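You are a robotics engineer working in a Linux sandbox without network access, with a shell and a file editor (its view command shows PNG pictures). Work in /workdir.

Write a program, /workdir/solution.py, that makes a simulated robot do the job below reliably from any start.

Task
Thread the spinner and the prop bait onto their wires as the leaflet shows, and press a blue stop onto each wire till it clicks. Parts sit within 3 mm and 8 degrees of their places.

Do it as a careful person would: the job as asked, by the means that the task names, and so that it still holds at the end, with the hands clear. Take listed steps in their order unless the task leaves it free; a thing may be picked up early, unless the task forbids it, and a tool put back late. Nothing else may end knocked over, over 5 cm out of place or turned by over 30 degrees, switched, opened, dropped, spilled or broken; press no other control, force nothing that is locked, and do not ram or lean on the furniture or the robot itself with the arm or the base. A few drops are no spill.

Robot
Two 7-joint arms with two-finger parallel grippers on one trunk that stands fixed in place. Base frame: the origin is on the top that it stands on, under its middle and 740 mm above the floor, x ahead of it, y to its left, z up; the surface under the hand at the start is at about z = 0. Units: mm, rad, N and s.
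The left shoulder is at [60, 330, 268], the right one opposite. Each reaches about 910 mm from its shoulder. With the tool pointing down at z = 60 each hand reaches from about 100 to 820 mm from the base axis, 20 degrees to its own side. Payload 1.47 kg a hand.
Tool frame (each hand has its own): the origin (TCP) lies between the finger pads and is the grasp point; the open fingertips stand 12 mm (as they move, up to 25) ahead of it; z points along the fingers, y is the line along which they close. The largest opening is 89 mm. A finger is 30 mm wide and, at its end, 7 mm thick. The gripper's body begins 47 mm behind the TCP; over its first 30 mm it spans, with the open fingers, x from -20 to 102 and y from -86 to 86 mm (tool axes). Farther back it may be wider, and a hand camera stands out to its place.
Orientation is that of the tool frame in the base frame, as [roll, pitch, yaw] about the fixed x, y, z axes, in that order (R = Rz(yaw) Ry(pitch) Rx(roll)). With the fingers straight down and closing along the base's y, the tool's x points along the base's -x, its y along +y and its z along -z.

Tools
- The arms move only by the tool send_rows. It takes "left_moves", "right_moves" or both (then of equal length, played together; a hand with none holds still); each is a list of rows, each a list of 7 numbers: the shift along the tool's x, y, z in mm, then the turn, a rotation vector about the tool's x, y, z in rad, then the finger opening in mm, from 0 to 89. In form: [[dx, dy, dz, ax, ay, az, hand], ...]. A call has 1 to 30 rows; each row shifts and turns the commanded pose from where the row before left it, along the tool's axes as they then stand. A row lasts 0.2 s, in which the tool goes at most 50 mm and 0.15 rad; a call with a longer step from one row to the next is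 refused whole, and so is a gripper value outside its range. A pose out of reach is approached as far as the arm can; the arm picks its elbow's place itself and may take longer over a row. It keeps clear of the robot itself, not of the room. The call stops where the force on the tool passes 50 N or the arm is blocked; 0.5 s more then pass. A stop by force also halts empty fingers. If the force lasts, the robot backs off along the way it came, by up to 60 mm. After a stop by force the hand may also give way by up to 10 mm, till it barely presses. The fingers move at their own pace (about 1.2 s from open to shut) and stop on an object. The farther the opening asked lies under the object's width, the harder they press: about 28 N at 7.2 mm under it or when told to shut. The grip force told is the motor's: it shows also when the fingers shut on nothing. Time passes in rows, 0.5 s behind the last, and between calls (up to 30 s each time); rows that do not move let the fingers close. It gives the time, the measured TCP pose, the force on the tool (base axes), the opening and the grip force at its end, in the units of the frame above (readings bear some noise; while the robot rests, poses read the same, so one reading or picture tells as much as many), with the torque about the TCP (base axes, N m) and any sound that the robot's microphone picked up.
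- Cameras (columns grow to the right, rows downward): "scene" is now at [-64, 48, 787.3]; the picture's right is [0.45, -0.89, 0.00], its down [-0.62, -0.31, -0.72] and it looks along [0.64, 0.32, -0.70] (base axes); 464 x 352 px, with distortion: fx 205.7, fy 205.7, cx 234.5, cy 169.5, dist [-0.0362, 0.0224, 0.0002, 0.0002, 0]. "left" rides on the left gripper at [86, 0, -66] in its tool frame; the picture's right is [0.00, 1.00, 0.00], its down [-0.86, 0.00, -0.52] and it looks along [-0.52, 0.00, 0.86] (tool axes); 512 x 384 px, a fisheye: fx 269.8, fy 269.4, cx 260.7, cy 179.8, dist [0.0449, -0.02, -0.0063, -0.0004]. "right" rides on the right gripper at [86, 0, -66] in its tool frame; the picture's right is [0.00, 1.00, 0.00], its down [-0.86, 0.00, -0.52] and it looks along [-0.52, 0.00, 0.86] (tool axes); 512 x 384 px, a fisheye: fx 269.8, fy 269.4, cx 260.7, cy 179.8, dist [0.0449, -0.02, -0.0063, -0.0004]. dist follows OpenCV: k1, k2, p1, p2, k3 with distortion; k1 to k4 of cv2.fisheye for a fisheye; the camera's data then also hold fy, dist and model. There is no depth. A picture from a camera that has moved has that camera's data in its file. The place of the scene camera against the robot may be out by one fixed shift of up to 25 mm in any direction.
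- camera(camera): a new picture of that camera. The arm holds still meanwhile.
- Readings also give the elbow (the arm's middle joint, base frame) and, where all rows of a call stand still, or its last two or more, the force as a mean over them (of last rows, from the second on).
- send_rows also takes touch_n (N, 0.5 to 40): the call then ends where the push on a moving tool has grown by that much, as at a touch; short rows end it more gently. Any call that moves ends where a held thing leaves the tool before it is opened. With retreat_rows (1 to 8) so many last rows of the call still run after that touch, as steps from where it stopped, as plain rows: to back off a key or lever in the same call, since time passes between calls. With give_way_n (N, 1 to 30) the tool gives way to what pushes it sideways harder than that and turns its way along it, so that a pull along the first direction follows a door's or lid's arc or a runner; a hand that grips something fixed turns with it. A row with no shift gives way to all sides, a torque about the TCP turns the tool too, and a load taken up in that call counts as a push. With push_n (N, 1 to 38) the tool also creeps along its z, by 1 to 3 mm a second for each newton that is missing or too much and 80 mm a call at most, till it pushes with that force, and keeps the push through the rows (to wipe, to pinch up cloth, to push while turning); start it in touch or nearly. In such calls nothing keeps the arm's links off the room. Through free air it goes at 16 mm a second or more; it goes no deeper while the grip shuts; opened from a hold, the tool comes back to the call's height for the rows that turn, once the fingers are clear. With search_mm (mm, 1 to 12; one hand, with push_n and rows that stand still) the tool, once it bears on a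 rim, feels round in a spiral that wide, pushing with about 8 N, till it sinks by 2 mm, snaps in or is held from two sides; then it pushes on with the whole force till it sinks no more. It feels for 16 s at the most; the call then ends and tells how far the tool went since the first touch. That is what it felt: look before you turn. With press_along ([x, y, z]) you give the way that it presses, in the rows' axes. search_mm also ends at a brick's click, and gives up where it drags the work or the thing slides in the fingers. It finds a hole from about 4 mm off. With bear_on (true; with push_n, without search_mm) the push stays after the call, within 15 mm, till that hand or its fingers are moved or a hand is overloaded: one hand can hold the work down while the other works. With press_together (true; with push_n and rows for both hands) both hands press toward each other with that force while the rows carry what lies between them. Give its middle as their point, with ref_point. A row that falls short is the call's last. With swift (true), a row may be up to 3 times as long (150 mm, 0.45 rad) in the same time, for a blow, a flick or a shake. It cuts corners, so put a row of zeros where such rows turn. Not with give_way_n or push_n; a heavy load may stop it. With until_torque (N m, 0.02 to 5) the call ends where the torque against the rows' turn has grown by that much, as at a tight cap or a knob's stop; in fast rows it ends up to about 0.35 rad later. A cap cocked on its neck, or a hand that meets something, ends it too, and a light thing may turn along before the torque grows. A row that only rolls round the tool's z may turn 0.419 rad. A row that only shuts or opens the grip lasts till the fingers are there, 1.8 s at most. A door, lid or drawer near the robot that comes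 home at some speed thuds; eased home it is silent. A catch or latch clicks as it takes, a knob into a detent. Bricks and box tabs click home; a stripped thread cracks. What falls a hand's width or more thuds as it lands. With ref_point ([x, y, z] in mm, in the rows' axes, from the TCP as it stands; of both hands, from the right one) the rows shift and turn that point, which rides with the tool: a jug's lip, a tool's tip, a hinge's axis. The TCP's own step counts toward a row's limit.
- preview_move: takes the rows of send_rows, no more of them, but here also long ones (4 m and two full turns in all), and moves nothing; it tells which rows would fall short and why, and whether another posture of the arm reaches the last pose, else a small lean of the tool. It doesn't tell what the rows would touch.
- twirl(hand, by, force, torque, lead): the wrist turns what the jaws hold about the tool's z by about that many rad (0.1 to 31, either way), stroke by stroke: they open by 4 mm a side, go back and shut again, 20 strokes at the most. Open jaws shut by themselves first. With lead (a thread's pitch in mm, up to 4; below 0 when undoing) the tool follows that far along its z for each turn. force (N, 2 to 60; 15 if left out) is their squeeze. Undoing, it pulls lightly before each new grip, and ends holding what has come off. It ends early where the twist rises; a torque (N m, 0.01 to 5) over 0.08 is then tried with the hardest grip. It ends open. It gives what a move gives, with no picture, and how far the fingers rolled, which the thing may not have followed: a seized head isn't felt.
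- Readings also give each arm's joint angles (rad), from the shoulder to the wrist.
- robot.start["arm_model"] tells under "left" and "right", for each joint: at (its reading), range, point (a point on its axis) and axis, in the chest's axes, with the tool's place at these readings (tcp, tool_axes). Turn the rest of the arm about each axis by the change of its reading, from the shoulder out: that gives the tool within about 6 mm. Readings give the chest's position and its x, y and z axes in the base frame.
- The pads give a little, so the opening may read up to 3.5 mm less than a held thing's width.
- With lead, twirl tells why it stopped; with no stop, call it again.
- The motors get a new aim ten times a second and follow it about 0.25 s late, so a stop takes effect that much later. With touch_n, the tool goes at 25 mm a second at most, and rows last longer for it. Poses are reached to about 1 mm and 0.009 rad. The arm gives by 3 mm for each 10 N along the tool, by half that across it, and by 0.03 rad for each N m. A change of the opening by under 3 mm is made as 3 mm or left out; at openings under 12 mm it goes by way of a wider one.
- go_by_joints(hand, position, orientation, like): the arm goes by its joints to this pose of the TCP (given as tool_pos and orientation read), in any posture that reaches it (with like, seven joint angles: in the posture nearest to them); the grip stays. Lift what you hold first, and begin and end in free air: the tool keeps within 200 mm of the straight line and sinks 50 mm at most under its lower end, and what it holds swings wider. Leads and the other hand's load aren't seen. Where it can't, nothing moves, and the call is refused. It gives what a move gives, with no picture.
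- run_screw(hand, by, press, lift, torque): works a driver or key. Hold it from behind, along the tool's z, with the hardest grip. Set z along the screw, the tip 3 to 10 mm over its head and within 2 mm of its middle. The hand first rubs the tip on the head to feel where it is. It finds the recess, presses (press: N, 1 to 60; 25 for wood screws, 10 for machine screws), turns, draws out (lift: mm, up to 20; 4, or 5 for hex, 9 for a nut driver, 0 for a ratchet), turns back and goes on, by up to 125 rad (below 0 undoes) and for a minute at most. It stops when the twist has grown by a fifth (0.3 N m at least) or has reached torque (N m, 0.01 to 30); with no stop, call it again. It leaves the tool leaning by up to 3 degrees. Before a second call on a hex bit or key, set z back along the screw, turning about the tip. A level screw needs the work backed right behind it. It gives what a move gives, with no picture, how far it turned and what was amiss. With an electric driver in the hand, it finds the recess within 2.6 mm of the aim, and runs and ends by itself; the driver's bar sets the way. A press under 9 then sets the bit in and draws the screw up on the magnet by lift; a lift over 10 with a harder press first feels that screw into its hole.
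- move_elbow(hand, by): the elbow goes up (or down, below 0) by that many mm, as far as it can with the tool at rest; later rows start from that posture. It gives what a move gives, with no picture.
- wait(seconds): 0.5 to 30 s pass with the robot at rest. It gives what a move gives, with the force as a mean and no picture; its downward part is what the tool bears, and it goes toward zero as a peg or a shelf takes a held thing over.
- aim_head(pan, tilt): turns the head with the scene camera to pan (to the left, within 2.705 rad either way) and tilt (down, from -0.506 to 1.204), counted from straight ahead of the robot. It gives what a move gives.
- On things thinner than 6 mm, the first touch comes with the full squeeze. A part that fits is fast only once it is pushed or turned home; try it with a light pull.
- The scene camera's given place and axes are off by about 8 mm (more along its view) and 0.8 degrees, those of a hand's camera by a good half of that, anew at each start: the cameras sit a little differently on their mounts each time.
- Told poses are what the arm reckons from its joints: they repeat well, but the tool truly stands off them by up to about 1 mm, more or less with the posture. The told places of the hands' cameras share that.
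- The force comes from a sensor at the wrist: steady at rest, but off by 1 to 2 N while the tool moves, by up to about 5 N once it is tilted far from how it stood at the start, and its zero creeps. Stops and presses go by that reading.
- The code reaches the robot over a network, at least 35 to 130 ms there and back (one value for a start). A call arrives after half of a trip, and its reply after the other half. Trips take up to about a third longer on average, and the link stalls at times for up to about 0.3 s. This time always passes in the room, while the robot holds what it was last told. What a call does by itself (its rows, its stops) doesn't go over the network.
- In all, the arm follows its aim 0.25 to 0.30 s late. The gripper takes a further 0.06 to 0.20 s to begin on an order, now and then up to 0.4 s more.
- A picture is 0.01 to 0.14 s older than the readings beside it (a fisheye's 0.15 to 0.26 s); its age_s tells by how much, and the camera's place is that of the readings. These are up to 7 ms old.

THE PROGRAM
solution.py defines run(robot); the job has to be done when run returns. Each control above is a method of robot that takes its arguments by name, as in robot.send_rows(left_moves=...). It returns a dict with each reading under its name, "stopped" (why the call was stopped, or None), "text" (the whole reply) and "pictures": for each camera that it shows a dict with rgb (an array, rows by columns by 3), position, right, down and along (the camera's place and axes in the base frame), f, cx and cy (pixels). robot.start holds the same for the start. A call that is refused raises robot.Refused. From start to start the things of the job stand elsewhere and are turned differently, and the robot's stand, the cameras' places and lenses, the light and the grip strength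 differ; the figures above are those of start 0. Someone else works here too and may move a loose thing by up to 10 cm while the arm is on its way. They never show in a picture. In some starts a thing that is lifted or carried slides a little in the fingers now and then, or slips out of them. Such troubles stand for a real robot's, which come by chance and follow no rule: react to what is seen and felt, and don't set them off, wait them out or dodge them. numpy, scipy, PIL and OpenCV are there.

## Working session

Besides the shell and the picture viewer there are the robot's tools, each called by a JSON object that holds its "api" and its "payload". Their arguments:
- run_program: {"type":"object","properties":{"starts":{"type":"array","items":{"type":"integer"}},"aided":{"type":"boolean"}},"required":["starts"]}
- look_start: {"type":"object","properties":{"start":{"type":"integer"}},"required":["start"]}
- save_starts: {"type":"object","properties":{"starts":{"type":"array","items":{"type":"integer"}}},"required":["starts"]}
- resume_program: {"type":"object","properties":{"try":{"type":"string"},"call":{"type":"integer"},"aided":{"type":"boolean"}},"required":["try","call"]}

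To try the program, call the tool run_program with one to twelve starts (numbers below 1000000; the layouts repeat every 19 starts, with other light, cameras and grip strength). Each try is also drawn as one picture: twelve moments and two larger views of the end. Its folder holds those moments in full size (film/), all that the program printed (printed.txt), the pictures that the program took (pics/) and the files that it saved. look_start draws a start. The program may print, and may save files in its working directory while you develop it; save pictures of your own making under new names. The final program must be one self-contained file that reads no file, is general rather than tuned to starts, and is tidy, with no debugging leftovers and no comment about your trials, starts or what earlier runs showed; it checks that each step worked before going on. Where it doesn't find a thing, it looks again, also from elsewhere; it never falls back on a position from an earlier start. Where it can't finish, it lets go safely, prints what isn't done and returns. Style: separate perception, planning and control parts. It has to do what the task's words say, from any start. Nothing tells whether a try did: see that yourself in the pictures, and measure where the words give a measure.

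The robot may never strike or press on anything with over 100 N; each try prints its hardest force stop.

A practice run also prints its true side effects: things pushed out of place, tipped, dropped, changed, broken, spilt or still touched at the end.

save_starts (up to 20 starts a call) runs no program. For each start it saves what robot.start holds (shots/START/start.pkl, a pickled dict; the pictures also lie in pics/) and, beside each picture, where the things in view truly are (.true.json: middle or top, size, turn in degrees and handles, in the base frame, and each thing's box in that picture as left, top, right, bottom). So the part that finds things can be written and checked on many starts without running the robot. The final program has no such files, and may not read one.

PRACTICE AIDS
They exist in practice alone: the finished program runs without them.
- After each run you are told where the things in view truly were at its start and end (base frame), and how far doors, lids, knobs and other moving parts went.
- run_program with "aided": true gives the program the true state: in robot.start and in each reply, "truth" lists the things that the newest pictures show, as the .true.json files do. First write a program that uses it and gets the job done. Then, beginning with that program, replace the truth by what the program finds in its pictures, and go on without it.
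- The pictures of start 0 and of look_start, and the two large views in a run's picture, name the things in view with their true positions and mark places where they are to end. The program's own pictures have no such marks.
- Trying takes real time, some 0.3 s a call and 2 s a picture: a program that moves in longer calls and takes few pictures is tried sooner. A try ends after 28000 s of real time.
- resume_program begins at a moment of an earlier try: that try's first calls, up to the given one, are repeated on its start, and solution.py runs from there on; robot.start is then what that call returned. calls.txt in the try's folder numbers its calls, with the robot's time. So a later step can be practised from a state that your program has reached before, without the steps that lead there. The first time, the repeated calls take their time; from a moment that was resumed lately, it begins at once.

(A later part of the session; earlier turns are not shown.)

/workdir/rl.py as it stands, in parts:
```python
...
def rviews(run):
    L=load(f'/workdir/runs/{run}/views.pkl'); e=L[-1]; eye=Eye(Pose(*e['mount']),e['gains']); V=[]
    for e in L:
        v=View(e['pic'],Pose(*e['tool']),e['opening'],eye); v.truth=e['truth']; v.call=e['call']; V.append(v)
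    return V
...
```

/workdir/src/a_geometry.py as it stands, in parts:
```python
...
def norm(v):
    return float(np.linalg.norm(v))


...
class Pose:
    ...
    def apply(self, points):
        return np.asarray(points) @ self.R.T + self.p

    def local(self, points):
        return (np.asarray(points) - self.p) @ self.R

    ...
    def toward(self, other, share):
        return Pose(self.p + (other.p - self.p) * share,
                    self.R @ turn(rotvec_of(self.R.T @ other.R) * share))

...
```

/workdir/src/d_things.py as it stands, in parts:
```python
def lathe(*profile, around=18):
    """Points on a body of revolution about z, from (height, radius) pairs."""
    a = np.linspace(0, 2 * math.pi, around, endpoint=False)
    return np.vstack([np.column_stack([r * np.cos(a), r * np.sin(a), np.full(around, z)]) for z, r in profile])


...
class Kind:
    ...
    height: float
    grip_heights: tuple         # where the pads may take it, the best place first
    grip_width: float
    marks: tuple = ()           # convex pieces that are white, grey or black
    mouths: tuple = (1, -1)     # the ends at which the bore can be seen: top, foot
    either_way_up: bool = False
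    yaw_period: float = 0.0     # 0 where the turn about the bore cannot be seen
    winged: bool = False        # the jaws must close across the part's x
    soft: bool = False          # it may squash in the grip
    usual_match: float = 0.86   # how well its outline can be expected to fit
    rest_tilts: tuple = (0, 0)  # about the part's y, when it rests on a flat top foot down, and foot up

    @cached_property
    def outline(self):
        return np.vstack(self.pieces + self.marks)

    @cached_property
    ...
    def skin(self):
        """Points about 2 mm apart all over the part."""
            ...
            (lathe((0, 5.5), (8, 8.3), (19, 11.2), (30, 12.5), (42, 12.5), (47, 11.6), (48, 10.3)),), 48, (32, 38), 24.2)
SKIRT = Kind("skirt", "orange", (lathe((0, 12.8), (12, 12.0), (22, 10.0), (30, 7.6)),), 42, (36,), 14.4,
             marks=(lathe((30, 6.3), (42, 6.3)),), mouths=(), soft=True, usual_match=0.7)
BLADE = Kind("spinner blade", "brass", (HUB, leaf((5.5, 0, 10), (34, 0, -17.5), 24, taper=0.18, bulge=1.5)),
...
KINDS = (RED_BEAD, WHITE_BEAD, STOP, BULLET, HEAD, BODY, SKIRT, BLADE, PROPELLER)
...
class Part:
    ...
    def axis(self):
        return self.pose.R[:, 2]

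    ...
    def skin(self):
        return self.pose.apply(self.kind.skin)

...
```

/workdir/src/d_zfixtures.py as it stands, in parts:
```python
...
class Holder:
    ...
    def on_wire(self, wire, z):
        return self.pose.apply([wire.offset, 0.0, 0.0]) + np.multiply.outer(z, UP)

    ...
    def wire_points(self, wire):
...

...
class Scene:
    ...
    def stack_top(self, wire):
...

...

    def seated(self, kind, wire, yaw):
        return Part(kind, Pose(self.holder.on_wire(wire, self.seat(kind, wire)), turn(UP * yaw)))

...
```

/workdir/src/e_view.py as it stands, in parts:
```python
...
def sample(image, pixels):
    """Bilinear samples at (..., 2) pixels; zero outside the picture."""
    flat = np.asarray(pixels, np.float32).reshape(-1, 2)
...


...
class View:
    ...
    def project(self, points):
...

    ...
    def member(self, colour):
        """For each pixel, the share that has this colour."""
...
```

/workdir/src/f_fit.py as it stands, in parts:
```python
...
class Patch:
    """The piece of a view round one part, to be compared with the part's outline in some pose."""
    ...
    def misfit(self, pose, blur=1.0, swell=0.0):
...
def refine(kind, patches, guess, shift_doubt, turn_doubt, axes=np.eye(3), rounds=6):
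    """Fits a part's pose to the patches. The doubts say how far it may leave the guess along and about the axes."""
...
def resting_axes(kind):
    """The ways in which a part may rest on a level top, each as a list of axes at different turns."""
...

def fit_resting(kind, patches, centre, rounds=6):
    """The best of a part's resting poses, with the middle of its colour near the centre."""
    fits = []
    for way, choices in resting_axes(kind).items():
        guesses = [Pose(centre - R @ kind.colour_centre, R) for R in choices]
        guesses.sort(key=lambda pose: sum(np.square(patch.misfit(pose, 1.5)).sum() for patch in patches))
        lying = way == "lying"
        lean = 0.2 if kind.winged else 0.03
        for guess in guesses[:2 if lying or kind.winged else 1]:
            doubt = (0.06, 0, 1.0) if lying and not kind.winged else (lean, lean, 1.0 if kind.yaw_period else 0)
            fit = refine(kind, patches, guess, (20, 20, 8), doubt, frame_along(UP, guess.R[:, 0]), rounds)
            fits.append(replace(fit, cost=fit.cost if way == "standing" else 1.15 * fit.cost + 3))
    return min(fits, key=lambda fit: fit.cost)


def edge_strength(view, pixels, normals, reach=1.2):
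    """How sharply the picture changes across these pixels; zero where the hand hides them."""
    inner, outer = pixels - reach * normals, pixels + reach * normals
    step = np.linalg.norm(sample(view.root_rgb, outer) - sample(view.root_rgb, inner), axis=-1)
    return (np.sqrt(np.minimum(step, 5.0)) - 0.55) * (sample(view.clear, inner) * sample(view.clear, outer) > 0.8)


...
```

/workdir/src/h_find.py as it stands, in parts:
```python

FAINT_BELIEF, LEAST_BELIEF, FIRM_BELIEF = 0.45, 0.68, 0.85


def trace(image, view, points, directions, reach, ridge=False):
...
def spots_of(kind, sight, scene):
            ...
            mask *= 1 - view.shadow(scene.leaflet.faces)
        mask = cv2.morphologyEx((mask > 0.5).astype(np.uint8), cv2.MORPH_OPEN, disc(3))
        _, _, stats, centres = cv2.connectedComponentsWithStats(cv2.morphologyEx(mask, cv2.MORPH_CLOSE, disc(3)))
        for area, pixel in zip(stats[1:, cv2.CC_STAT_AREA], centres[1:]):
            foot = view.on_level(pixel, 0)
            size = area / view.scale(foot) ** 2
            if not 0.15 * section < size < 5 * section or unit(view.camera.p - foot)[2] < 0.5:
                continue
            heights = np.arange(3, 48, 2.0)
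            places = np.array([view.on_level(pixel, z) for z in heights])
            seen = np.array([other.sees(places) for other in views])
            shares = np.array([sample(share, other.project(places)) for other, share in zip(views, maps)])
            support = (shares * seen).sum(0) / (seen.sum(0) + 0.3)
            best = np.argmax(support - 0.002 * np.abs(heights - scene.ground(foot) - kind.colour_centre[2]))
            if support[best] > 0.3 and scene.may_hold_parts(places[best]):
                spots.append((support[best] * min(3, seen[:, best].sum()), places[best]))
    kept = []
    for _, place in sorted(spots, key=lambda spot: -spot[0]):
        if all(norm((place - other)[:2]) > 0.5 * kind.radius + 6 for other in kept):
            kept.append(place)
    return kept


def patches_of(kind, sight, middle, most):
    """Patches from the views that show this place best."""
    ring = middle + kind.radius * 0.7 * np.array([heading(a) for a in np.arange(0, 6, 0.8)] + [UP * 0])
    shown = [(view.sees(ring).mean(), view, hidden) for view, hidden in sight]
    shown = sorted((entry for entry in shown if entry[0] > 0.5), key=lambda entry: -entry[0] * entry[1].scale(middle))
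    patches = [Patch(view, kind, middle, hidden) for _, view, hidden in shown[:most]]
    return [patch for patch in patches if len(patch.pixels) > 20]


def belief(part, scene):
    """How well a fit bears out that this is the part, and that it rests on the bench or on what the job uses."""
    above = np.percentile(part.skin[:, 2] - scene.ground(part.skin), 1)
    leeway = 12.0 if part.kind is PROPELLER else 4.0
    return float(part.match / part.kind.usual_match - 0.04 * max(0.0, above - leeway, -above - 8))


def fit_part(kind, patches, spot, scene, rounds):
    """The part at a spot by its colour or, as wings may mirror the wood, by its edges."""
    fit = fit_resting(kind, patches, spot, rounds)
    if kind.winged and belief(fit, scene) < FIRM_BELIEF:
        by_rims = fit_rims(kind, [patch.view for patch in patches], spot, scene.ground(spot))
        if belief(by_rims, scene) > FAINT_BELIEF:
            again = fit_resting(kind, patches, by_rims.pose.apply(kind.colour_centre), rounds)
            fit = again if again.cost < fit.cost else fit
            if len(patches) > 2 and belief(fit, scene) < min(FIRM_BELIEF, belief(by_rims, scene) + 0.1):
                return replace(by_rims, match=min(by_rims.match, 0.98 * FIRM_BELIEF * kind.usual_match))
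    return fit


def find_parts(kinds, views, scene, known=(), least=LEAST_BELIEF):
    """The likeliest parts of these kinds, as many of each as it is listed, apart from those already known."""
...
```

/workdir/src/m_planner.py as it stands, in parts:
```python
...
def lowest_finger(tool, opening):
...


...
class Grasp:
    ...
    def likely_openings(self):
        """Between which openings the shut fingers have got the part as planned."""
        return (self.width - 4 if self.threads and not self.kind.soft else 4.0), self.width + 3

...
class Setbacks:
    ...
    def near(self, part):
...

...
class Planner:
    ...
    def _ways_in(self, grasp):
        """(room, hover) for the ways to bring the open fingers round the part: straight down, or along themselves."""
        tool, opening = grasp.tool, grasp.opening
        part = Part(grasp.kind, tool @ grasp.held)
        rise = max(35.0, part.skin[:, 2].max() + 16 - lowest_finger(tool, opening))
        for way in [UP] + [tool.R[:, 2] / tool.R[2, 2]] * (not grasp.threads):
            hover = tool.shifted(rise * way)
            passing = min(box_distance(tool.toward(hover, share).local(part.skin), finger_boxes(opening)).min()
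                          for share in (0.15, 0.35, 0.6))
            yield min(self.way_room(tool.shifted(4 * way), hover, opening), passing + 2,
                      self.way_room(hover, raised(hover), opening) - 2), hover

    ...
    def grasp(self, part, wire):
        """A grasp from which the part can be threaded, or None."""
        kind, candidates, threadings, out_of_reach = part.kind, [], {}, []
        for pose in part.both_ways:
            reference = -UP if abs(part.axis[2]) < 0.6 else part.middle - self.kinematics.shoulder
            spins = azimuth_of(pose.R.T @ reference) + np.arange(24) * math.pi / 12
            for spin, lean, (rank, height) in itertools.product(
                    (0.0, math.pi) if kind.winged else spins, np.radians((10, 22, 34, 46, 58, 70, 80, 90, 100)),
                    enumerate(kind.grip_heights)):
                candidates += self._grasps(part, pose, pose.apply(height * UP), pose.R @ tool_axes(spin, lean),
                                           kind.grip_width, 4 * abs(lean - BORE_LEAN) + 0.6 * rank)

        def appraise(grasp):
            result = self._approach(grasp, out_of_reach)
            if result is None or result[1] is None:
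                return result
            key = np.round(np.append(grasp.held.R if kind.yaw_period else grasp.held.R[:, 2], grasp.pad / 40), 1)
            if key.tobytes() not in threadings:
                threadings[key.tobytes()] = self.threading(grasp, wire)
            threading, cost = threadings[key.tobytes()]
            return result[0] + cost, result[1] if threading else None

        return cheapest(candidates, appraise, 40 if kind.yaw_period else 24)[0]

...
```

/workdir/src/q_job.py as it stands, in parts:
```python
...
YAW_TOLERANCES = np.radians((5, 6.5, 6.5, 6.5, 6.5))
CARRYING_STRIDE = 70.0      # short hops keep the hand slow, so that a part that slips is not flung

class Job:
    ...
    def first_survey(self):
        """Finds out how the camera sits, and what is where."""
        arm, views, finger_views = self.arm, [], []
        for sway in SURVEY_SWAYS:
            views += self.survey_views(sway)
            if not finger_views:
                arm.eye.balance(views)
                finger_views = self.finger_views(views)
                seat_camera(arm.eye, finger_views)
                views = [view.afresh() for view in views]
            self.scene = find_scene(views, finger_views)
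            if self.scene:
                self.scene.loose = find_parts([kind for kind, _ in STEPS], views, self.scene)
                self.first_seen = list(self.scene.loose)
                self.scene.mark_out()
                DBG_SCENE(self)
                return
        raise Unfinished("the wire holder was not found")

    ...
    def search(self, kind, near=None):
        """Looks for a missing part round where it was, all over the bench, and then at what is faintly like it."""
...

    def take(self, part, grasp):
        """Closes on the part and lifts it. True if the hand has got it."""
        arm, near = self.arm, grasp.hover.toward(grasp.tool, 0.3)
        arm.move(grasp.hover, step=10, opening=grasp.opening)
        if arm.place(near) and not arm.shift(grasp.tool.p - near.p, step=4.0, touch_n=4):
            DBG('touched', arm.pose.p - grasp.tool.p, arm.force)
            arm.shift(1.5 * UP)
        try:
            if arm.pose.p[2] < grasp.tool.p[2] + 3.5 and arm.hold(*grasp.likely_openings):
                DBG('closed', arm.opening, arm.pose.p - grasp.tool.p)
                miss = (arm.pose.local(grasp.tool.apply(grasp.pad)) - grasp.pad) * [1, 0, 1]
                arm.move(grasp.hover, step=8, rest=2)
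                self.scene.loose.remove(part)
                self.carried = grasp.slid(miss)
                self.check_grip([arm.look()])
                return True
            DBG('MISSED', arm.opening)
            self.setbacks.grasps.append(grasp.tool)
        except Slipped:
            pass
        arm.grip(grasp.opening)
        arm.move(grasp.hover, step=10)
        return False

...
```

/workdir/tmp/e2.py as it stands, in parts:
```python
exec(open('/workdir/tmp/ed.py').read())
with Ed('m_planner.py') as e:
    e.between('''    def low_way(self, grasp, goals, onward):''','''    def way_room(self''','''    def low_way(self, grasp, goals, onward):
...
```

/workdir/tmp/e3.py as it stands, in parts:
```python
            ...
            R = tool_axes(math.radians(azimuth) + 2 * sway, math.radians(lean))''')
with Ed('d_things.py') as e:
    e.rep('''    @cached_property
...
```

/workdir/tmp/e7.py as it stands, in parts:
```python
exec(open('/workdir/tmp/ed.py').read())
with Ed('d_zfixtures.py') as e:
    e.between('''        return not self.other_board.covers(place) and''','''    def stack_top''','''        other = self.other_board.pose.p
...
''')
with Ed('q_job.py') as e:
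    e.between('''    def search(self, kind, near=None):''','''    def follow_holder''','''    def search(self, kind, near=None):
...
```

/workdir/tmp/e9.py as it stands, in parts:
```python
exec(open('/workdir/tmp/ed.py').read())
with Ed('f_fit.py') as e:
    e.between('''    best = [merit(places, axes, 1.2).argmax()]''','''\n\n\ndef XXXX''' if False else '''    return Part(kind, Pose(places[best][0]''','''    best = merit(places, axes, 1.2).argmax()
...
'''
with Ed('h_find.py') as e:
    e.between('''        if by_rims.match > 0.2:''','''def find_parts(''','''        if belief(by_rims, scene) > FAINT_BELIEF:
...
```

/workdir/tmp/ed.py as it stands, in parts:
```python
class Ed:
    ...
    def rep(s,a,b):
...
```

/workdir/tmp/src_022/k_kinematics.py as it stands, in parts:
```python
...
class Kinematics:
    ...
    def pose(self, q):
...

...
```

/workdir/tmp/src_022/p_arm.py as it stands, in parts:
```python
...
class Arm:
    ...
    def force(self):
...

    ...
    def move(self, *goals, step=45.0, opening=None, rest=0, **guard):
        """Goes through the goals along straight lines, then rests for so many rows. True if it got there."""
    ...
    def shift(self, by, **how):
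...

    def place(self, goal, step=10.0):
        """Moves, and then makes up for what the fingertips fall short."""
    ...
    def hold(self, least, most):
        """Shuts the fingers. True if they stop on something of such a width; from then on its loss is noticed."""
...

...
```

```bash
cd /workdir && rm tmp/EXP && cp -r src tmp/src_023 && python3 - <<'E'
exec(open('/workdir/tmp/ed.py').read())
with Ed('d_things.py') as e:
    e.rep("# it may squash in the grip","# taken from the side it squashes, so it is stood up before it is threaded")
    e.rep("42, (36,), 14.4,","42, (41, 36), 13.8,")
    e.rep("marks=(lathe((30, 6.3), (42, 6.3)),)","marks=(lathe((30, 6.6), (42, 6.6)),)")
with Ed('d_zfixtures.py') as e:
    e.rep("""    def seated(self, kind, wire, yaw):""",'''    def caught_on(self, part):
        """The wire on which a part hangs, short of its seat; or None."""
        return next((wire for wire in WIRES if part.pose.p[2] > self.stack_top(wire) + 5
                     and cKDTree(part.skin).query(self.holder.wire_points(wire))[0].min() < 3), None)

    def seated(self, kind, wire, yaw):''')
with Ed('m_planner.py') as e:
    e.rep("(self.width - 4 if self.threads and not self.kind.soft else 4.0), self.width + 3","(self.width - 4 if self.threads else 4.0), self.width + 3")
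    e.rep("""        rise = max(35.0, part.skin[:, 2].max() + 16 - lowest_finger(tool, opening))
        for way in [UP] + [tool.R[:, 2] / tool.R[2, 2]] * (not grasp.threads):
""","""        wire = self.scene.caught_on(part)
        rise = max(35.0, part.skin[:, 2].max() + 16 - lowest_finger(tool, opening),
                   wire.tip + 12 - part.skin[:, 2].min() if wire else 0.0)
        for way in [UP] + [tool.R[:, 2] / tool.R[2, 2]] * (not grasp.threads and not wire):
""")
    e.rep("""        kind, candidates, threadings, out_of_reach = part.kind, [], {}, []
""","""        kind, candidates, threadings, out_of_reach = part.kind, [], {}, []
        if kind.soft and not part.upright:
            return None
""")
with Ed('f_fit.py') as e:
    e.rep('''def edge_strength(view''','''def fit_leaning(kind, patches, guess):
    """The pose near the guess, at whatever tilt."""
    return refine(kind, patches, guess, (20, 20, 20), (0.5, 0.5, 1.0 if kind.yaw_period else 0), guess.R, 10)


def fit_hanging(kind, patches, centre):
    """The pose of a part that hangs more or less upright round this point of a wire."""
    guesses = [Pose(centre - R @ kind.pieces[0].mean(0), R) for R in resting_axes(kind)["standing"]]
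    return fit_leaning(kind, patches, min(guesses, key=lambda pose: rough_misfit(patches, pose)))


def edge_strength(view''')
    e.rep('''def fit_resting(kind''','''def rough_misfit(patches, pose):
    return sum(np.square(patch.misfit(pose, 1.5)).sum() for patch in patches)


def fit_resting(kind''')
    e.rep("guesses.sort(key=lambda pose: sum(np.square(patch.misfit(pose, 1.5)).sum() for patch in patches))","guesses.sort(key=lambda pose: rough_misfit(patches, pose))")
E
cat > tmp/t52.py <<'E'
# resting fit vs free-tilt fit on all study sets
exec(open('/workdir/rl.py').read()); import re
NAME={'propeller':'lure propeller','skirt':'lure skirt','striped body':'striped lure body','head':'lure head','stop':'wire stop'}
K={k.name:k for k in KINDS}
for run in sys.argv[1:]:
    V=rviews(run); L=open(f'runs/{run}/dbg.txt').read().split('\n'); nv=-1; seen=set()
    for l in L:
        m=re.match(r'\[\d+\] view (\d+)',l)
        if m: nv=int(m.group(1))
        m=re.match(r'\[\d+\] again (.*?) \[(.*?)\] \[(.*?)\] (\S+) .*?(\d+)$',l)
        if not m or int(m.group(5)) not in(4,5,6): continue
        k=K[m.group(1)]; c=np.array(m.group(2).split(),float); n=int(m.group(5))
        if k.winged or float(m.group(4))<0.7: continue
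        vs=V[nv-n+1:nv+1]; T=[t for v in vs for t in v.truth if t['name']==NAME.get(k.name,k.name) and norm(np.array(t['centre'])-c)<20]
        if not T: continue
        t=T[-1]; key=(k.name,tuple(np.round(np.array(t['centre'])/5)),t['tilt'])
        if key in seen: continue
        seen.add(key)
        P=[Patch(v,k,c) for v in vs]; P=[p for p in P if len(p.pixels)>20]
        a=fit_resting(k,P,c); b=fit_leaning(k,P,a.pose)
        tl=lambda f:round(math.degrees(math.acos(np.clip(f.axis[2],-1,1))))
        print(run[4:],k.name,'true',t['tilt'],'| rest',tl(a),round(a.cost),round(a.match,2),(a.middle-t['centre']).round(1),'| free',tl(b),round(b.cost),round(b.match,2),(b.middle-t['centre']).round(1),'ratio',round(b.cost/a.cost,2),flush=True)
E
(python3 tmp/t52.py 023_start7 023_start5 023_start6 023_start9 023_start12 022_start7 022_start8 022_start10 > tmp/o1.txt 2>&1 &  python3 tmp/t52.py 022_start11 022_start12 022_start13 022_start16 022_start17 > tmp/o2.txt 2>&1; wait); cat tmp/o1.txt tmp/o2.txt | cut -c1-170
```

```text
start7 skirt true 81 | rest 80 166 0.89 [ 1.1  2.1 -1.1] | free 80 133 0.89 [ 1.2  2.2 -1. ] ratio 0.8
start7 skirt true 99 | rest 100 265 0.91 [1.9 1.  0.1] | free 100 220 0.91 [1.9 1.  0.1] ratio 0.83
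start7 skirt true 138 | rest 165 2111 0.81 [ 0.2 -0.1 -6.1] | free 141 1573 0.84 [-1.6  2.2 -2.5] ratio 0.74
start5 striped body true 83 | rest 83 1713 0.91 [-0.9  0.7  1. ] | free 83 1483 0.91 [-1.   0.6  1. ] ratio 0.87
start5 red bead true 180 | rest 2 224 0.85 [-1.1  0.4  0.9] | free 4 221 0.85 [-1.   0.5  0.9] ratio 0.99
start5 red bead true 180 | rest 3 163 0.88 [-0.4  1.2  0.2] | free 5 157 0.88 [-0.3  1.1  0.3] ratio 0.96
start5 red bead true 0 | rest 1 225 0.84 [-0.5  0.6  0.5] | free 2 224 0.84 [-0.5  0.6  0.5] ratio 1.0
start6 striped body true 83 | rest 83 1886 0.89 [-0.7 -0.5  2.7] | free 83 1633 0.89 [-0.6 -0.4  2.6] ratio 0.87
start6 white bead true 87 | rest 94 160 0.88 [-0.2 -0.   0.9] | free 95 134 0.88 [-0.2 -0.   0.9] ratio 0.84
start6 stop true 0 | rest 3 39 0.91 [-0.6 -0.9  0.6] | free 4 35 0.91 [-0.6 -0.9  0.5] ratio 0.88
start6 stop true 90 | rest 91 216 0.87 [ 0.2 -0.9  1.1] | free 91 185 0.87 [ 0.2 -0.9  1.1] ratio 0.86
start6 stop true 90 | rest 92 278 0.86 [ 0.3 -0.6  0.6] | free 92 239 0.86 [ 0.3 -0.6  0.6] ratio 0.86
start9 head true 0 | rest 1 200 0.92 [-0.1  0.1  0.7] | free 1 199 0.92 [-0.1  0.1  0.7] ratio 1.0
start9 white bead true 0 | rest 3 232 0.79 [0.7 0.2 1.9] | free 6 227 0.79 [0.8 0.1 1.9] ratio 0.98
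start12 striped body true 0 | rest 1 1124 0.85 [0.  0.2 2.7] | free 1 1126 0.85 [-0.1  0.3  3.1] ratio 1.0
start12 striped body true 0 | rest 2 1110 0.84 [0.1 0.2 2.7] | free 2 1111 0.84 [0.1 0.2 2.9] ratio 1.0
start12 white bead true 93 | rest 89 44 0.92 [-1.2  0.4  1.1] | free 89 36 0.92 [-1.2  0.4  1.1] ratio 0.81
start12 white bead true 87 | rest 86 161 0.86 [0.1 0.2 1.1] | free 86 136 0.86 [0.1 0.2 1.1] ratio 0.85
start12 stop true 90 | rest 89 391 0.87 [-0.4  0.6  0.6] | free 88 337 0.87 [-0.4  0.7  0.6] ratio 0.86
start7 skirt true 81 | rest 80 179 0.89 [ 1.2  2.3 -0.8] | free 79 143 0.89 [ 1.3  2.4 -0.7] ratio 0.8
start7 skirt true 99 | rest 100 338 0.91 [2.5 0.5 0. ] | free 100 283 0.91 [ 2.5  0.4 -0. ] ratio 0.84
start8 skirt true 99 | rest 99 333 0.89 [ 1.1 -0.2 -0.3] | free 100 279 0.89 [ 1.1 -0.3 -0.4] ratio 0.84
start8 skirt true 0 | rest 1 276 0.89 [-1.   0.6  2.5] | free 2 276 0.89 [-1.   0.6  2.5] ratio 1.0
start8 striped body true 83 | rest 83 1743 0.91 [-0.3  0.8  1.3] | free 83 1508 0.91 [-0.4  0.8  1.3] ratio 0.87
start8 striped body true 88 | rest 88 1781 0.91 [-0.3  1.   0.5] | free 88 1545 0.91 [-0.3  1.1  0.5] ratio 0.87
start8 white bead true 87 | rest 95 313 0.87 [-0.7  0.9  1.2] | free 96 268 0.87 [-0.6  0.9  1.2] ratio 0.86
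start10 white bead true 0 | rest 1 187 0.85 [-0.3 -0.2  0.9] | free 1 187 0.85 [-0.3 -0.2  0.9] ratio 1.0
start11 stop true 84 | rest 87 251 0.85 [-0.9 -0.8  0.9] | free 86 214 0.86 [-0.9 -0.8  0.9] ratio 0.85
start11 stop true 90 | rest 88 322 0.86 [-0.7 -0.1  0.3] | free 88 277 0.86 [-0.7 -0.1  0.4] ratio 0.86
start11 stop true 90 | rest 91 183 0.88 [ 0.1 -0.1  0.6] | free 91 156 0.88 [ 0.1 -0.1  0.6] ratio 0.85
start12 white bead true 93 | rest 87 1693 0.63 [-1.6  0.2 -0.5] | free 75 1460 0.64 [-1.2  1.6 -0.4] ratio 0.86
start12 white bead true 87 | rest 93 125 0.87 [ 0.1 -0.4  1. ] | free 93 105 0.87 [ 0.1 -0.4  1. ] ratio 0.84
start12 red bead true 87 | rest 89 159 0.89 [0.5 0.3 0.6] | free 89 136 0.89 [0.6 0.3 0.6] ratio 0.85
start12 white bead true 93 | rest 92 38 0.93 [-0.9  0.3  0.7] | free 92 30 0.93 [-0.9  0.3  0.7] ratio 0.79
start12 white bead true 90 | rest 87 126 0.88 [ 0.5 -0.1  1.1] | free 87 105 0.88 [ 0.6 -0.1  1. ] ratio 0.83
start12 stop true 90 | rest 87 361 0.87 [-0.4  0.6  0.5] | free 87 311 0.87 [-0.4  0.6  0.5] ratio 0.86
start12 stop true 90 | rest 89 73 0.91 [ 0.3 -0.   0.7] | free 89 61 0.91 [ 0.3 -0.   0.7] ratio 0.83
start13 white bead true 87 | rest 95 1027 0.79 [0.3 0.6 0.8] | free 95 888 0.79 [0.4 0.6 0.7] ratio 0.86
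start13 striped body true 88 | rest 89 1789 0.92 [0.1 0.  1.1] | free 89 1553 0.92 [0.1 0.1 1.1] ratio 0.87
start13 white bead true 87 | rest 92 127 0.86 [0.1 0.3 1.6] | free 92 107 0.86 [0.1 0.3 1.6] ratio 0.85
start13 white bead true 87 | rest 88 153 0.85 [0.1 0.8 1.5] | free 88 130 0.85 [0.1 0.8 1.4] ratio 0.85
start13 white bead true 87 | rest 87 135 0.87 [ 0.5 -0.5  1.2] | free 86 114 0.87 [ 0.5 -0.5  1.2] ratio 0.84
start16 skirt true 82 | rest 3 1217 0.77 [-4.5  6.  12.8] | free 3 1212 0.77 [-4.4  5.8 12.9] ratio 1.0
start16 skirt true 99 | rest 100 264 0.9 [2.  0.2 0.5] | free 101 218 0.9 [2.1 0.2 0.4] ratio 0.82
start16 skirt true 94 | rest 93 321 0.88 [-1.8 -0.5  0.3] | free 93 276 0.88 [-1.9 -0.5  0.3] ratio 0.86
start16 skirt true 99 | rest 98 286 0.88 [0.7 1.3 0.2] | free 98 240 0.88 [0.7 1.3 0.2] ratio 0.84
start16 skirt true 99 | rest 100 249 0.9 [2.3 0.  0.5] | free 100 205 0.9 [2.4 0.  0.4] ratio 0.82
start16 skirt true 99 | rest 100 264 0.9 [ 2.  -1.3  0.3] | free 100 218 0.9 [ 2.1 -1.4  0.3] ratio 0.83
start16 skirt true 99 | rest 101 251 0.91 [ 2.3 -1.   0.2] | free 101 206 0.91 [ 2.3 -1.   0.2] ratio 0.82
start16 striped body true 100 | rest 99 1722 0.91 [ 0.6 -0.7  2. ] | free 100 1487 0.91 [ 0.6 -0.6  2. ] ratio 0.86
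start16 red bead true 90 | rest 93 125 0.88 [-0.2 -0.2  0.7] | free 93 105 0.88 [-0.2 -0.2  0.7] ratio 0.84
start16 white bead true 87 | rest 92 163 0.88 [-0.  -0.1  0.7] | free 92 139 0.88 [ 0.  -0.1  0.7] ratio 0.85
start17 skirt true 99 | rest 99 298 0.89 [-0.1 -2.2 -0. ] | free 100 248 0.89 [-0.2 -2.2 -0.1] ratio 0.83
start17 skirt true 99 | rest 97 286 0.89 [-0.7 -2.1  0. ] | free 98 242 0.89 [-0.7 -2.1  0.1] ratio 0.84
start17 red bead true 93 | rest 90 93 0.9 [-0.2 -0.8  0.7] | free 90 79 0.9 [-0.2 -0.8  0.6] ratio 0.84
start17 red bead true 93 | rest 89 172 0.88 [-0.4 -0.1  0.3] | free 89 147 0.88 [-0.4 -0.1  0.3] ratio 0.85
start17 head true 100 | rest 3 312 0.85 [-1.6 -0.4  1.7] | free 11 291 0.86 [-1.3 -0.1  1.7] ratio 0.93
start17 white bead true 180 | rest 78 1557 0.61 [ 2.5 -3.2  3.9] | free 72 1326 0.61 [ 2.9 -3.3  4. ] ratio 0.85
start17 stop true 90 | rest 91 119 0.89 [-0.  -0.6  1.1] | free 92 101 0.89 [-0.  -0.6  1.1] ratio 0.84
start17 stop true 90 | rest 92 273 0.88 [-0.4 -0.3  0.6] | free 93 234 0.88 [-0.4 -0.4  0.6] ratio 0.86
```

```bash
cd /workdir && python3 - <<'E'
exec(open('/workdir/tmp/ed.py').read())
with Ed('f_fit.py') as e:
    e.rep('''            fits.append(replace(fit, cost=fit.cost if way == "standing" else 1.15 * fit.cost + 3))
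    return min(fits, key=lambda fit: fit.cost)
''','''            fits.append(fit if way == "standing" else less_likely(fit))
    best = min(fits, key=lambda fit: fit.cost)
    if len(patches) > 4 and not kind.winged:
        return min(best, less_likely(fit_leaning(kind, patches, best.pose)), key=lambda fit: fit.cost)
    return best
''')
    e.rep('''def fit_resting(kind, patches, centre, rounds=6):
    """The best of a part's resting poses, with the middle of its colour near the centre."""''','''def less_likely(fit):
    return replace(fit, cost=1.15 * fit.cost + 3)


def fit_resting(kind, patches, centre, rounds=6):
    """The best resting pose with the middle of the part's colour near the centre; many views also show if it leans."""''')
with Ed('h_find.py') as e:
    e.rep('''def patches_of(kind''','''def spots_on_wires(kind, sight, scene):
    """Places over the stacks where the views agree on the part's colour."""
    spots = []
    for wire in WIRES:
        places = scene.holder.on_wire(wire, np.arange(scene.stack_top(wire) + 10, wire.tip + kind.height / 2, 2.0))
        if len(places):
            seen = np.array([sample(view.clear * (1 - hidden), view.project(places)) > 0.9 for view, hidden in sight])
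            shares = np.array([sample(view.member(kind.colour), view.project(places)) for view, _ in sight])
            support = ndimage.gaussian_filter1d((shares * seen).sum(0) / (seen.sum(0) + 0.6), kind.height / 8)
            spots += [places[support.argmax()]] * bool(support.max() > 0.4)
    return spots


def patches_of(kind''')
    e.rep('''    for _, place in sorted(spots, key=lambda spot: -spot[0]):
        if all(norm((place - other)[:2]) > 0.5 * kind.radius + 6 for other in kept):
            kept.append(place)
    return kept
''','''    for _, place in sorted(spots, key=lambda spot: -spot[0]):
        if all(norm((place - other)[:2]) > 0.5 * kind.radius + 6 for other in kept):
            kept.append(place)
    return kept + spots_on_wires(kind, sight, scene)
''')
    e.rep("heights = np.arange(3, 48, 2.0)","heights = np.arange(3, RESTING_HEIGHT, 2.0)")
    e.rep("FAINT_BELIEF, LEAST_BELIEF, FIRM_BELIEF = 0.45, 0.68, 0.85\n","FAINT_BELIEF, LEAST_BELIEF, FIRM_BELIEF = 0.45, 0.68, 0.85\nRESTING_HEIGHT = 48.0       # the middle of a loose part lies lower, unless the part hangs on a wire\n")
    e.rep('''    """How well a fit bears out that this is the part, and that it rests on the bench or on what the job uses."""
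''','''    """How well a fit bears out that this is the part, and that it rests on the bench or on what the job uses."""
    if scene.caught_on(part):
        return part.match / part.kind.usual_match - 0.1
''')
    e.rep('''    fit = fit_resting(kind, patches, spot, rounds)
    if kind.winged''','''    if spot[2] > RESTING_HEIGHT:
        return fit_hanging(kind, patches, spot)
    fit = fit_resting(kind, patches, spot, rounds)
    if kind.winged''')
with Ed('q_job.py') as e:
    e.rep('''        if arm.place(near) and not arm.shift(grasp.tool.p - near.p, step=4.0, touch_n=4):''','''        placed, unloaded = arm.place(near), arm.force
        if placed and not arm.shift(grasp.tool.p - near.p, step=4.0, touch_n=4):''')
    e.rep('''            if arm.pose.p[2] < grasp.tool.p[2] + 3.5 and arm.hold(*grasp.likely_openings):
                DBG('closed', arm.opening, arm.pose.p - grasp.tool.p)
                miss = (arm.pose.local(grasp.tool.apply(grasp.pad)) - grasp.pad) * [1, 0, 1]
                arm.move(grasp.hover, step=8, rest=2)
                self.scene.loose.remove(part)
''','''            held = arm.pose.p[2] < grasp.tool.p[2] + 3.5 and arm.hold(*grasp.likely_openings)
            DBG('closed', arm.opening, arm.pose.p - grasp.tool.p)
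            miss = (arm.pose.local(grasp.tool.apply(grasp.pad)) - grasp.pad) * [1, 0, 1]
            if held and self.lift(grasp.hover, unloaded):
                self.scene.loose.remove(part)
''')
    e.rep('''    def take(self, part, grasp):''','''    def lift(self, hover, unloaded):
        """Lifts what the hand holds. If that is too heavy for a part, as when its board comes along, puts it back."""
        arm, start = self.arm, self.arm.aim
        for pose in (start.toward(hover, 6 / start.gap(hover)[0]), hover):
            arm.move(pose, step=8, rest=2)
            DBG('load', (arm.force - unloaded).round(1))
            if unloaded[2] - arm.force[2] > HEAVIEST_PART:
                arm.move(start, step=4)
                return False
        return True

    def take(self, part, grasp):''')
    e.rep("CARRYING_STRIDE = 70.0 ","HEAVIEST_PART = 2.5         # in N, with the force reading's error\nCARRYING_STRIDE = 70.0 ")
    e.rep("find_parts([kind for kind, _ in STEPS], views, self.scene)","find_parts([kind for kind, _ in self.steps_left], views, self.scene)")
E
cat > tmp/t53.py <<'E'
exec(open('/workdir/rl.py').read()); import re
sets=[]
for run,last,n in (('023_start7',179,6),('023_start7',125,4),('023_start7',324,5),('022_start8',345,6),('022_start17',192,6),('023_start18',73,2),('023_start2',None,2),('023_start3',None,2),('023_start9',None,2),('023_start14',None,2),('023_start18',131,3)):
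    V=rviews(run)
    if last is None: last=int(re.search(r'\[(\d+)\] again skirt',open(f'runs/{run}/dbg.txt').read()).group(1))
    vs=[v for v in V if v.call<=last][-n:]; t=[t for v in vs for t in v.truth if 'skirt' in t['name']][-1]; sets.append((run,vs,t))
for name,pieces,marks in (('now',SKIRT.pieces,SKIRT.marks),
   ('a',(lathe((3,12.8),(13,12.0),(23,10.0),(31,7.4)),lathe((0,4),(6,4))),(lathe((31,6.6),(42,6.6)),)),
   ('b',(lathe((2.5,12.6),(12,12.0),(22,10.0),(30,7.4)),lathe((0,4),(6,4))),(lathe((30,6.9),(42,6.9)),)),
   ('c',(lathe((4,12.6),(14,11.8),(24,9.8),(31.5,7.2)),lathe((0,4),(6,4))),(lathe((31.5,6.9),(42,6.9)),))):
    k=replace(SKIRT,pieces=pieces,marks=marks); out=[]
    for run,vs,t in sets:
        c=np.array(t['centre']); P=[Patch(v,k,c) for v in vs]; P=[p for p in P if len(p.pixels)>20]
        f=fit_hanging(k,P,c-5*UP) if c[2]>100 else fit_resting(k,P,c)
        d=f.middle-c; out.append(f"{t['tilt']}/{round(math.degrees(math.acos(f.axis[2])))} ax{d@f.axis:+.1f} lat{norm(d-(d@f.axis)*f.axis):.1f} {f.match:.2f} {f.cost:.0f}")
    print(name,' | '.join(out),flush=True)
E
python3 tmp/t53.py
```

```text
now 99/100 ax+2.0 lat0.9 0.91 254 | 81/80 ax+2.0 lat1.7 0.89 164 | 138/144 ax+2.9 lat0.4 0.87 1812 | 0/1 ax+2.5 lat1.3 0.89 280 | 99/100 ax+1.9 lat0.9 0.89 311 | 0/0 ax+1.9 lat0.9 0.77 55 | 0/0 ax+4.2 lat0.5 0.73 64 | 0/1 ax+0.6 lat1.0 0.69 37 | 0/1 ax+3.2 lat0.5 0.80 61 | 0/1 ax+2.7 lat0.7 0.74 59 | 19/19 ax+1.7 lat0.6 0.88 818
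a 99/100 ax+0.2 lat0.9 0.91 207 | 81/82 ax+0.4 lat1.7 0.87 130 | 138/142 ax+0.6 lat0.6 0.89 1395 | 0/2 ax+0.9 lat1.2 0.90 297 | 99/100 ax+0.2 lat0.9 0.90 243 | 0/0 ax+0.9 lat0.8 0.77 60 | 0/0 ax+3.4 lat0.5 0.72 70 | 0/1 ax+0.3 lat1.0 0.67 43 | 0/1 ax+1.7 lat0.5 0.80 65 | 0/1 ax+1.7 lat0.6 0.74 64 | 19/22 ax-0.3 lat0.5 0.89 744
b 99/101 ax+0.8 lat0.8 0.90 239 | 81/85 ax+1.2 lat1.9 0.86 143 | 138/144 ax+1.3 lat0.5 0.89 1476 | 0/2 ax+1.7 lat1.2 0.90 362 | 99/101 ax+0.9 lat0.8 0.90 270 | 0/0 ax+0.9 lat0.8 0.80 75 | 0/0 ax+3.3 lat0.6 0.75 81 | 0/1 ax-1.6 lat1.0 0.71 46 | 0/1 ax+1.9 lat0.4 0.82 79 | 0/1 ax+2.2 lat0.6 0.76 79 | 19/23 ax+0.5 lat0.4 0.89 749
c 99/101 ax-0.4 lat0.8 0.89 214 | 81/85 ax+0.0 lat1.9 0.86 145 | 138/143 ax+0.1 lat0.5 0.89 1396 | 0/2 ax+0.4 lat1.2 0.89 333 | 99/101 ax-0.4 lat0.8 0.89 258 | 0/1 ax-0.1 lat0.8 0.80 70 | 0/0 ax+2.5 lat0.5 0.75 78 | 0/1 ax-1.7 lat1.1 0.71 46 | 0/1 ax+0.9 lat0.5 0.82 75 | 0/1 ax+0.9 lat0.6 0.76 73 | 19/23 ax-1.0 lat0.4 0.89 748
```

```bash
cd /workdir; wc -l src/*.py; cat solution.py; cat dev.py; ls tmp | head -100; cat src/d_things.py
```

```text
   117 src/a_geometry.py
    26 src/b_camera.py
    58 src/c_hand.py
   143 src/d_things.py
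   190 src/d_zfixtures.py
   186 src/e_view.py
   235 src/f_fit.py
    59 src/g_plan.py
   469 src/h_find.py
    75 src/k_kinematics.py
    65 src/l_space.py
   519 src/m_planner.py
   125 src/p_arm.py
   566 src/q_job.py
  2833 total
exec(open('/workdir/dev.py').read())
_main=run
if os.path.exists('/workdir/tmp/EXP'): exec(open('/workdir/tmp/EXP').read())
def run(robot): dev_run(robot,_main)
"""development helpers: loads the sources into one namespace"""
import glob,pickle,json,os,sys,time
for _f in sorted(glob.glob('/workdir/src/*.py'))+['/workdir/hooks.py']:
    exec(compile(open(_f).read(),_f,'exec'))
def load(f): return pickle.load(open(f,'rb'))
CAMERA_PLACE=CAMERA_MOUNT.p
a.png
b.png
blk.sh
body.py
c1.py
c2.py
c3.py
c4.py
c5.py
cal1.py
cal2.py
calls.py
drops.py
e1.py
e2.py
e3.py
e4.py
e5.py
e6.py
e7.py
e8.py
e9.py
ed.py
ev.sh
f1.py
f2.py
f3.py
l0.png
l1.png
l2.png
l3.png
l4.png
l5.png
links.py
m1.py
m2.py
m3.py
mc.py
mcmap.py
mounts.pkl
mounts2.pkl
nat.py
o1
o1.txt
o2
o2.txt
p1.py
pin1.py
pl1.py
pl2.py
ref.py
refu.py
rims_a.pkl
rims_b.pkl
s1.py
s2.py
s3.py
s4.py
s5.py
slide.py
solution_main.py
src_021
src_022
src_023
t1.py
t10.py
t10b.py
t2.py
t20.py
t21.py
t22.py
t23.py
t24.py
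t3.py
t30.py
t31.py
t32.py
t33.py
t34.py
t35.py
t36.py
t37.py
t38.py
t39.py
t4.py
t40.py
t41.py
t42.py
t5.py
t50.py
t51.py
t52.py
t53.py
t6.py
t7.py
t8.py
t9.py
v1.py
v10.py
v2.py


def lathe(*profile, around=18):
    """Points on a body of revolution about z, from (height, radius) pairs."""
    a = np.linspace(0, 2 * math.pi, around, endpoint=False)
    return np.vstack([np.column_stack([r * np.cos(a), r * np.sin(a), np.full(around, z)]) for z, r in profile])


def leaf(root, tip, width, twist=0.0, taper=0.0, bulge=0.0):
    """Points on an oval blade from its root to its tip."""
    along = (np.array(tip, float) - root) / 2
    across = turn(unit(along) * twist) @ [0.0, width / 2, 0.0]
    normal = unit(np.cross(along, across))
    a = np.linspace(0, 2 * math.pi, 24, endpoint=False)[:, None]
    rim = np.cos(a) * along + np.sin(a) * (1 + taper * np.cos(a)) * across
    return np.vstack([rim, 0.6 * rim[::2] + bulge * normal]) + root + along


@dataclass(frozen=True, eq=False)
class Kind:
    """A kind of part. Its frame has z along the bore, upward as threaded, with the origin at the foot."""
    name: str
    colour: str
    pieces: tuple               # convex pieces in the part's colour
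    height: float
    grip_heights: tuple         # where the pads may take it, the best place first
    grip_width: float
    marks: tuple = ()           # convex pieces that are white, grey or black
    mouths: tuple = (1, -1)     # the ends at which the bore can be seen: top, foot
    either_way_up: bool = False
    yaw_period: float = 0.0     # 0 where the turn about the bore cannot be seen
    winged: bool = False        # the jaws must close across the part's x
    soft: bool = False          # taken from the side it squashes, so it is stood up before it is threaded
    usual_match: float = 0.86   # how well its outline can be expected to fit
    rest_tilts: tuple = (0, 0)  # about the part's y, when it rests on a flat top foot down, and foot up

    @cached_property
    def outline(self):
        return np.vstack(self.pieces + self.marks)

    @cached_property
    def middle(self):
        return (self.outline.min(0) + self.outline.max(0)) / 2

    @cached_property
    def radius(self):
        return float(np.linalg.norm(self.outline - self.middle, axis=1).max())

    @cached_property
    def colour_centre(self):
        """The middle of what shows in the part's colour."""
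        sizes = [ConvexHull(piece, qhull_options="QJ").area for piece in self.pieces]
        return np.average([piece.mean(0) for piece in self.pieces], axis=0, weights=sizes)

    @cached_property
    def rims(self):
        """Points on the rims of a winged part's hub and wings, and the rims' directions there."""
        loops = [lathe((z, HUB_RADIUS), around=10) for z in (0, self.height)] + [wing[:24] for wing in self.pieces[1:]]
        points = np.vstack(loops)
        directions = np.vstack([unit(np.roll(loop, -1, 0) - np.roll(loop, 1, 0)) for loop in loops])
        shown = (np.arange(len(points)) < 20) | (np.hypot(points[:, 0], points[:, 1]) > HUB_RADIUS + 2)
        return points[shown], directions[shown]

    @cached_property
    def skin(self):
        """Points about 2 mm apart all over the part."""
        points = [self.outline]
        for piece in self.pieces + self.marks:
            corners = piece[ConvexHull(piece, qhull_options="QJ").simplices]
            shares = np.random.default_rng(0).dirichlet(np.ones(3), 40)
            points.append((shares @ corners).reshape(-1, 3))
        points = np.vstack(points)
        return points[np.unique(np.round(points / 1.8), axis=0, return_index=True)[1]]


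def bead(name, colour, radius):
    shape = lathe(*[(7 + z, radius * math.sqrt(1 - (z / 9.4) ** 2)) for z in (-7, -5, -2.6, 0, 2.6, 5, 7)])
    return Kind(name, colour, (shape,), 14, (7,), 14.2, either_way_up=True)


MOUTH_RADIUS = 2.4
HUB_RADIUS = 5.5
HUB = lathe((0, HUB_RADIUS), (12, HUB_RADIUS))
RED_BEAD = bead("red bead", "red", 7.1)
WHITE_BEAD = bead("white bead", "plain", 7.5)
STOP = Kind("stop", "blue", (lathe((0, 5.9), (11.5, 5.9), (13.2, 5.3), (14, 4.2)),), 14, (7, 9.5), 12.1, mouths=(-1,))
BULLET = Kind("bullet weight", "brass", (lathe((0, 6.8), (2, 7.2), (14, 7.2), (21, 6.4), (27, 4.9)),),
              27, (12, 17), 14)
HEAD = Kind("head", "yellow", (lathe((0, 11.2), (2, 12.4), (12, 12.5), (17, 11.2), (21.5, 8.8), (25, 5.5)),),
            25, (10, 13, 15.5, 18), 25.2, yaw_period=math.pi,
            marks=tuple(lathe((12, 4), (13.4, 3.6), around=10)[:, [0, 2, 1]] * [1, s, 1] + 10.5 * UP for s in (1, -1)))
BODY = Kind("striped body", "green",
            (lathe((0, 5.5), (8, 8.3), (19, 11.2), (30, 12.5), (42, 12.5), (47, 11.6), (48, 10.3)),), 48, (32, 38), 24.2)
SKIRT = Kind("skirt", "orange", (lathe((0, 12.8), (12, 12.0), (22, 10.0), (30, 7.6)),), 42, (41, 36), 13.8,
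             marks=(lathe((30, 6.6), (42, 6.6)),), mouths=(), soft=True, usual_match=0.7)
BLADE = Kind("spinner blade", "brass", (HUB, leaf((5.5, 0, 10), (34, 0, -17.5), 24, taper=0.18, bulge=1.5)),
             12, (6,), 10.5, yaw_period=2 * math.pi, winged=True, rest_tilts=(-0.40, -0.77))
PROPELLER = Kind("propeller", "plain", (HUB,) + tuple(leaf((5 * s, 0, 6), (27.3 * s, 0, 6), 13.5, 0.55 * s * s, 0.1)
                                                    for s in (1, -1)),
                 12, (7,), 10.5, either_way_up=True, yaw_period=math.pi, winged=True)
KINDS = (RED_BEAD, WHITE_BEAD, STOP, BULLET, HEAD, BODY, SKIRT, BLADE, PROPELLER)


@dataclass(frozen=True, eq=False)
class Part:
    """A part as it was seen: its pose, how much of its outline the pictures bear out, and the fit's cost."""
    kind: Kind
    pose: Pose
    match: float = 1.0
    cost: float = 0.0

    @property
    def middle(self):
        return self.pose.apply(self.kind.middle)

    @property
    def axis(self):
        return self.pose.R[:, 2]

    @cached_property
    def skin(self):
        return self.pose.apply(self.kind.skin)

    @property
    def upright(self):
        return (abs(self.axis[2]) if self.kind.either_way_up else self.axis[2]) > 0.6

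    @property
    def inverted(self):
        return self.axis[2] < -0.6 and not self.kind.either_way_up

    @property
    def yaw(self):
        return azimuth_of(self.pose.R[:, 0])

    @property
    def flipped(self):
        return self.pose @ Pose(self.kind.height * UP, turn([math.pi, 0, 0]))

    @property
    def both_ways(self):
        """The poses in which the part may count as the right way up."""
        return (self.pose, self.flipped) if self.kind.either_way_up else (self.pose,)
```

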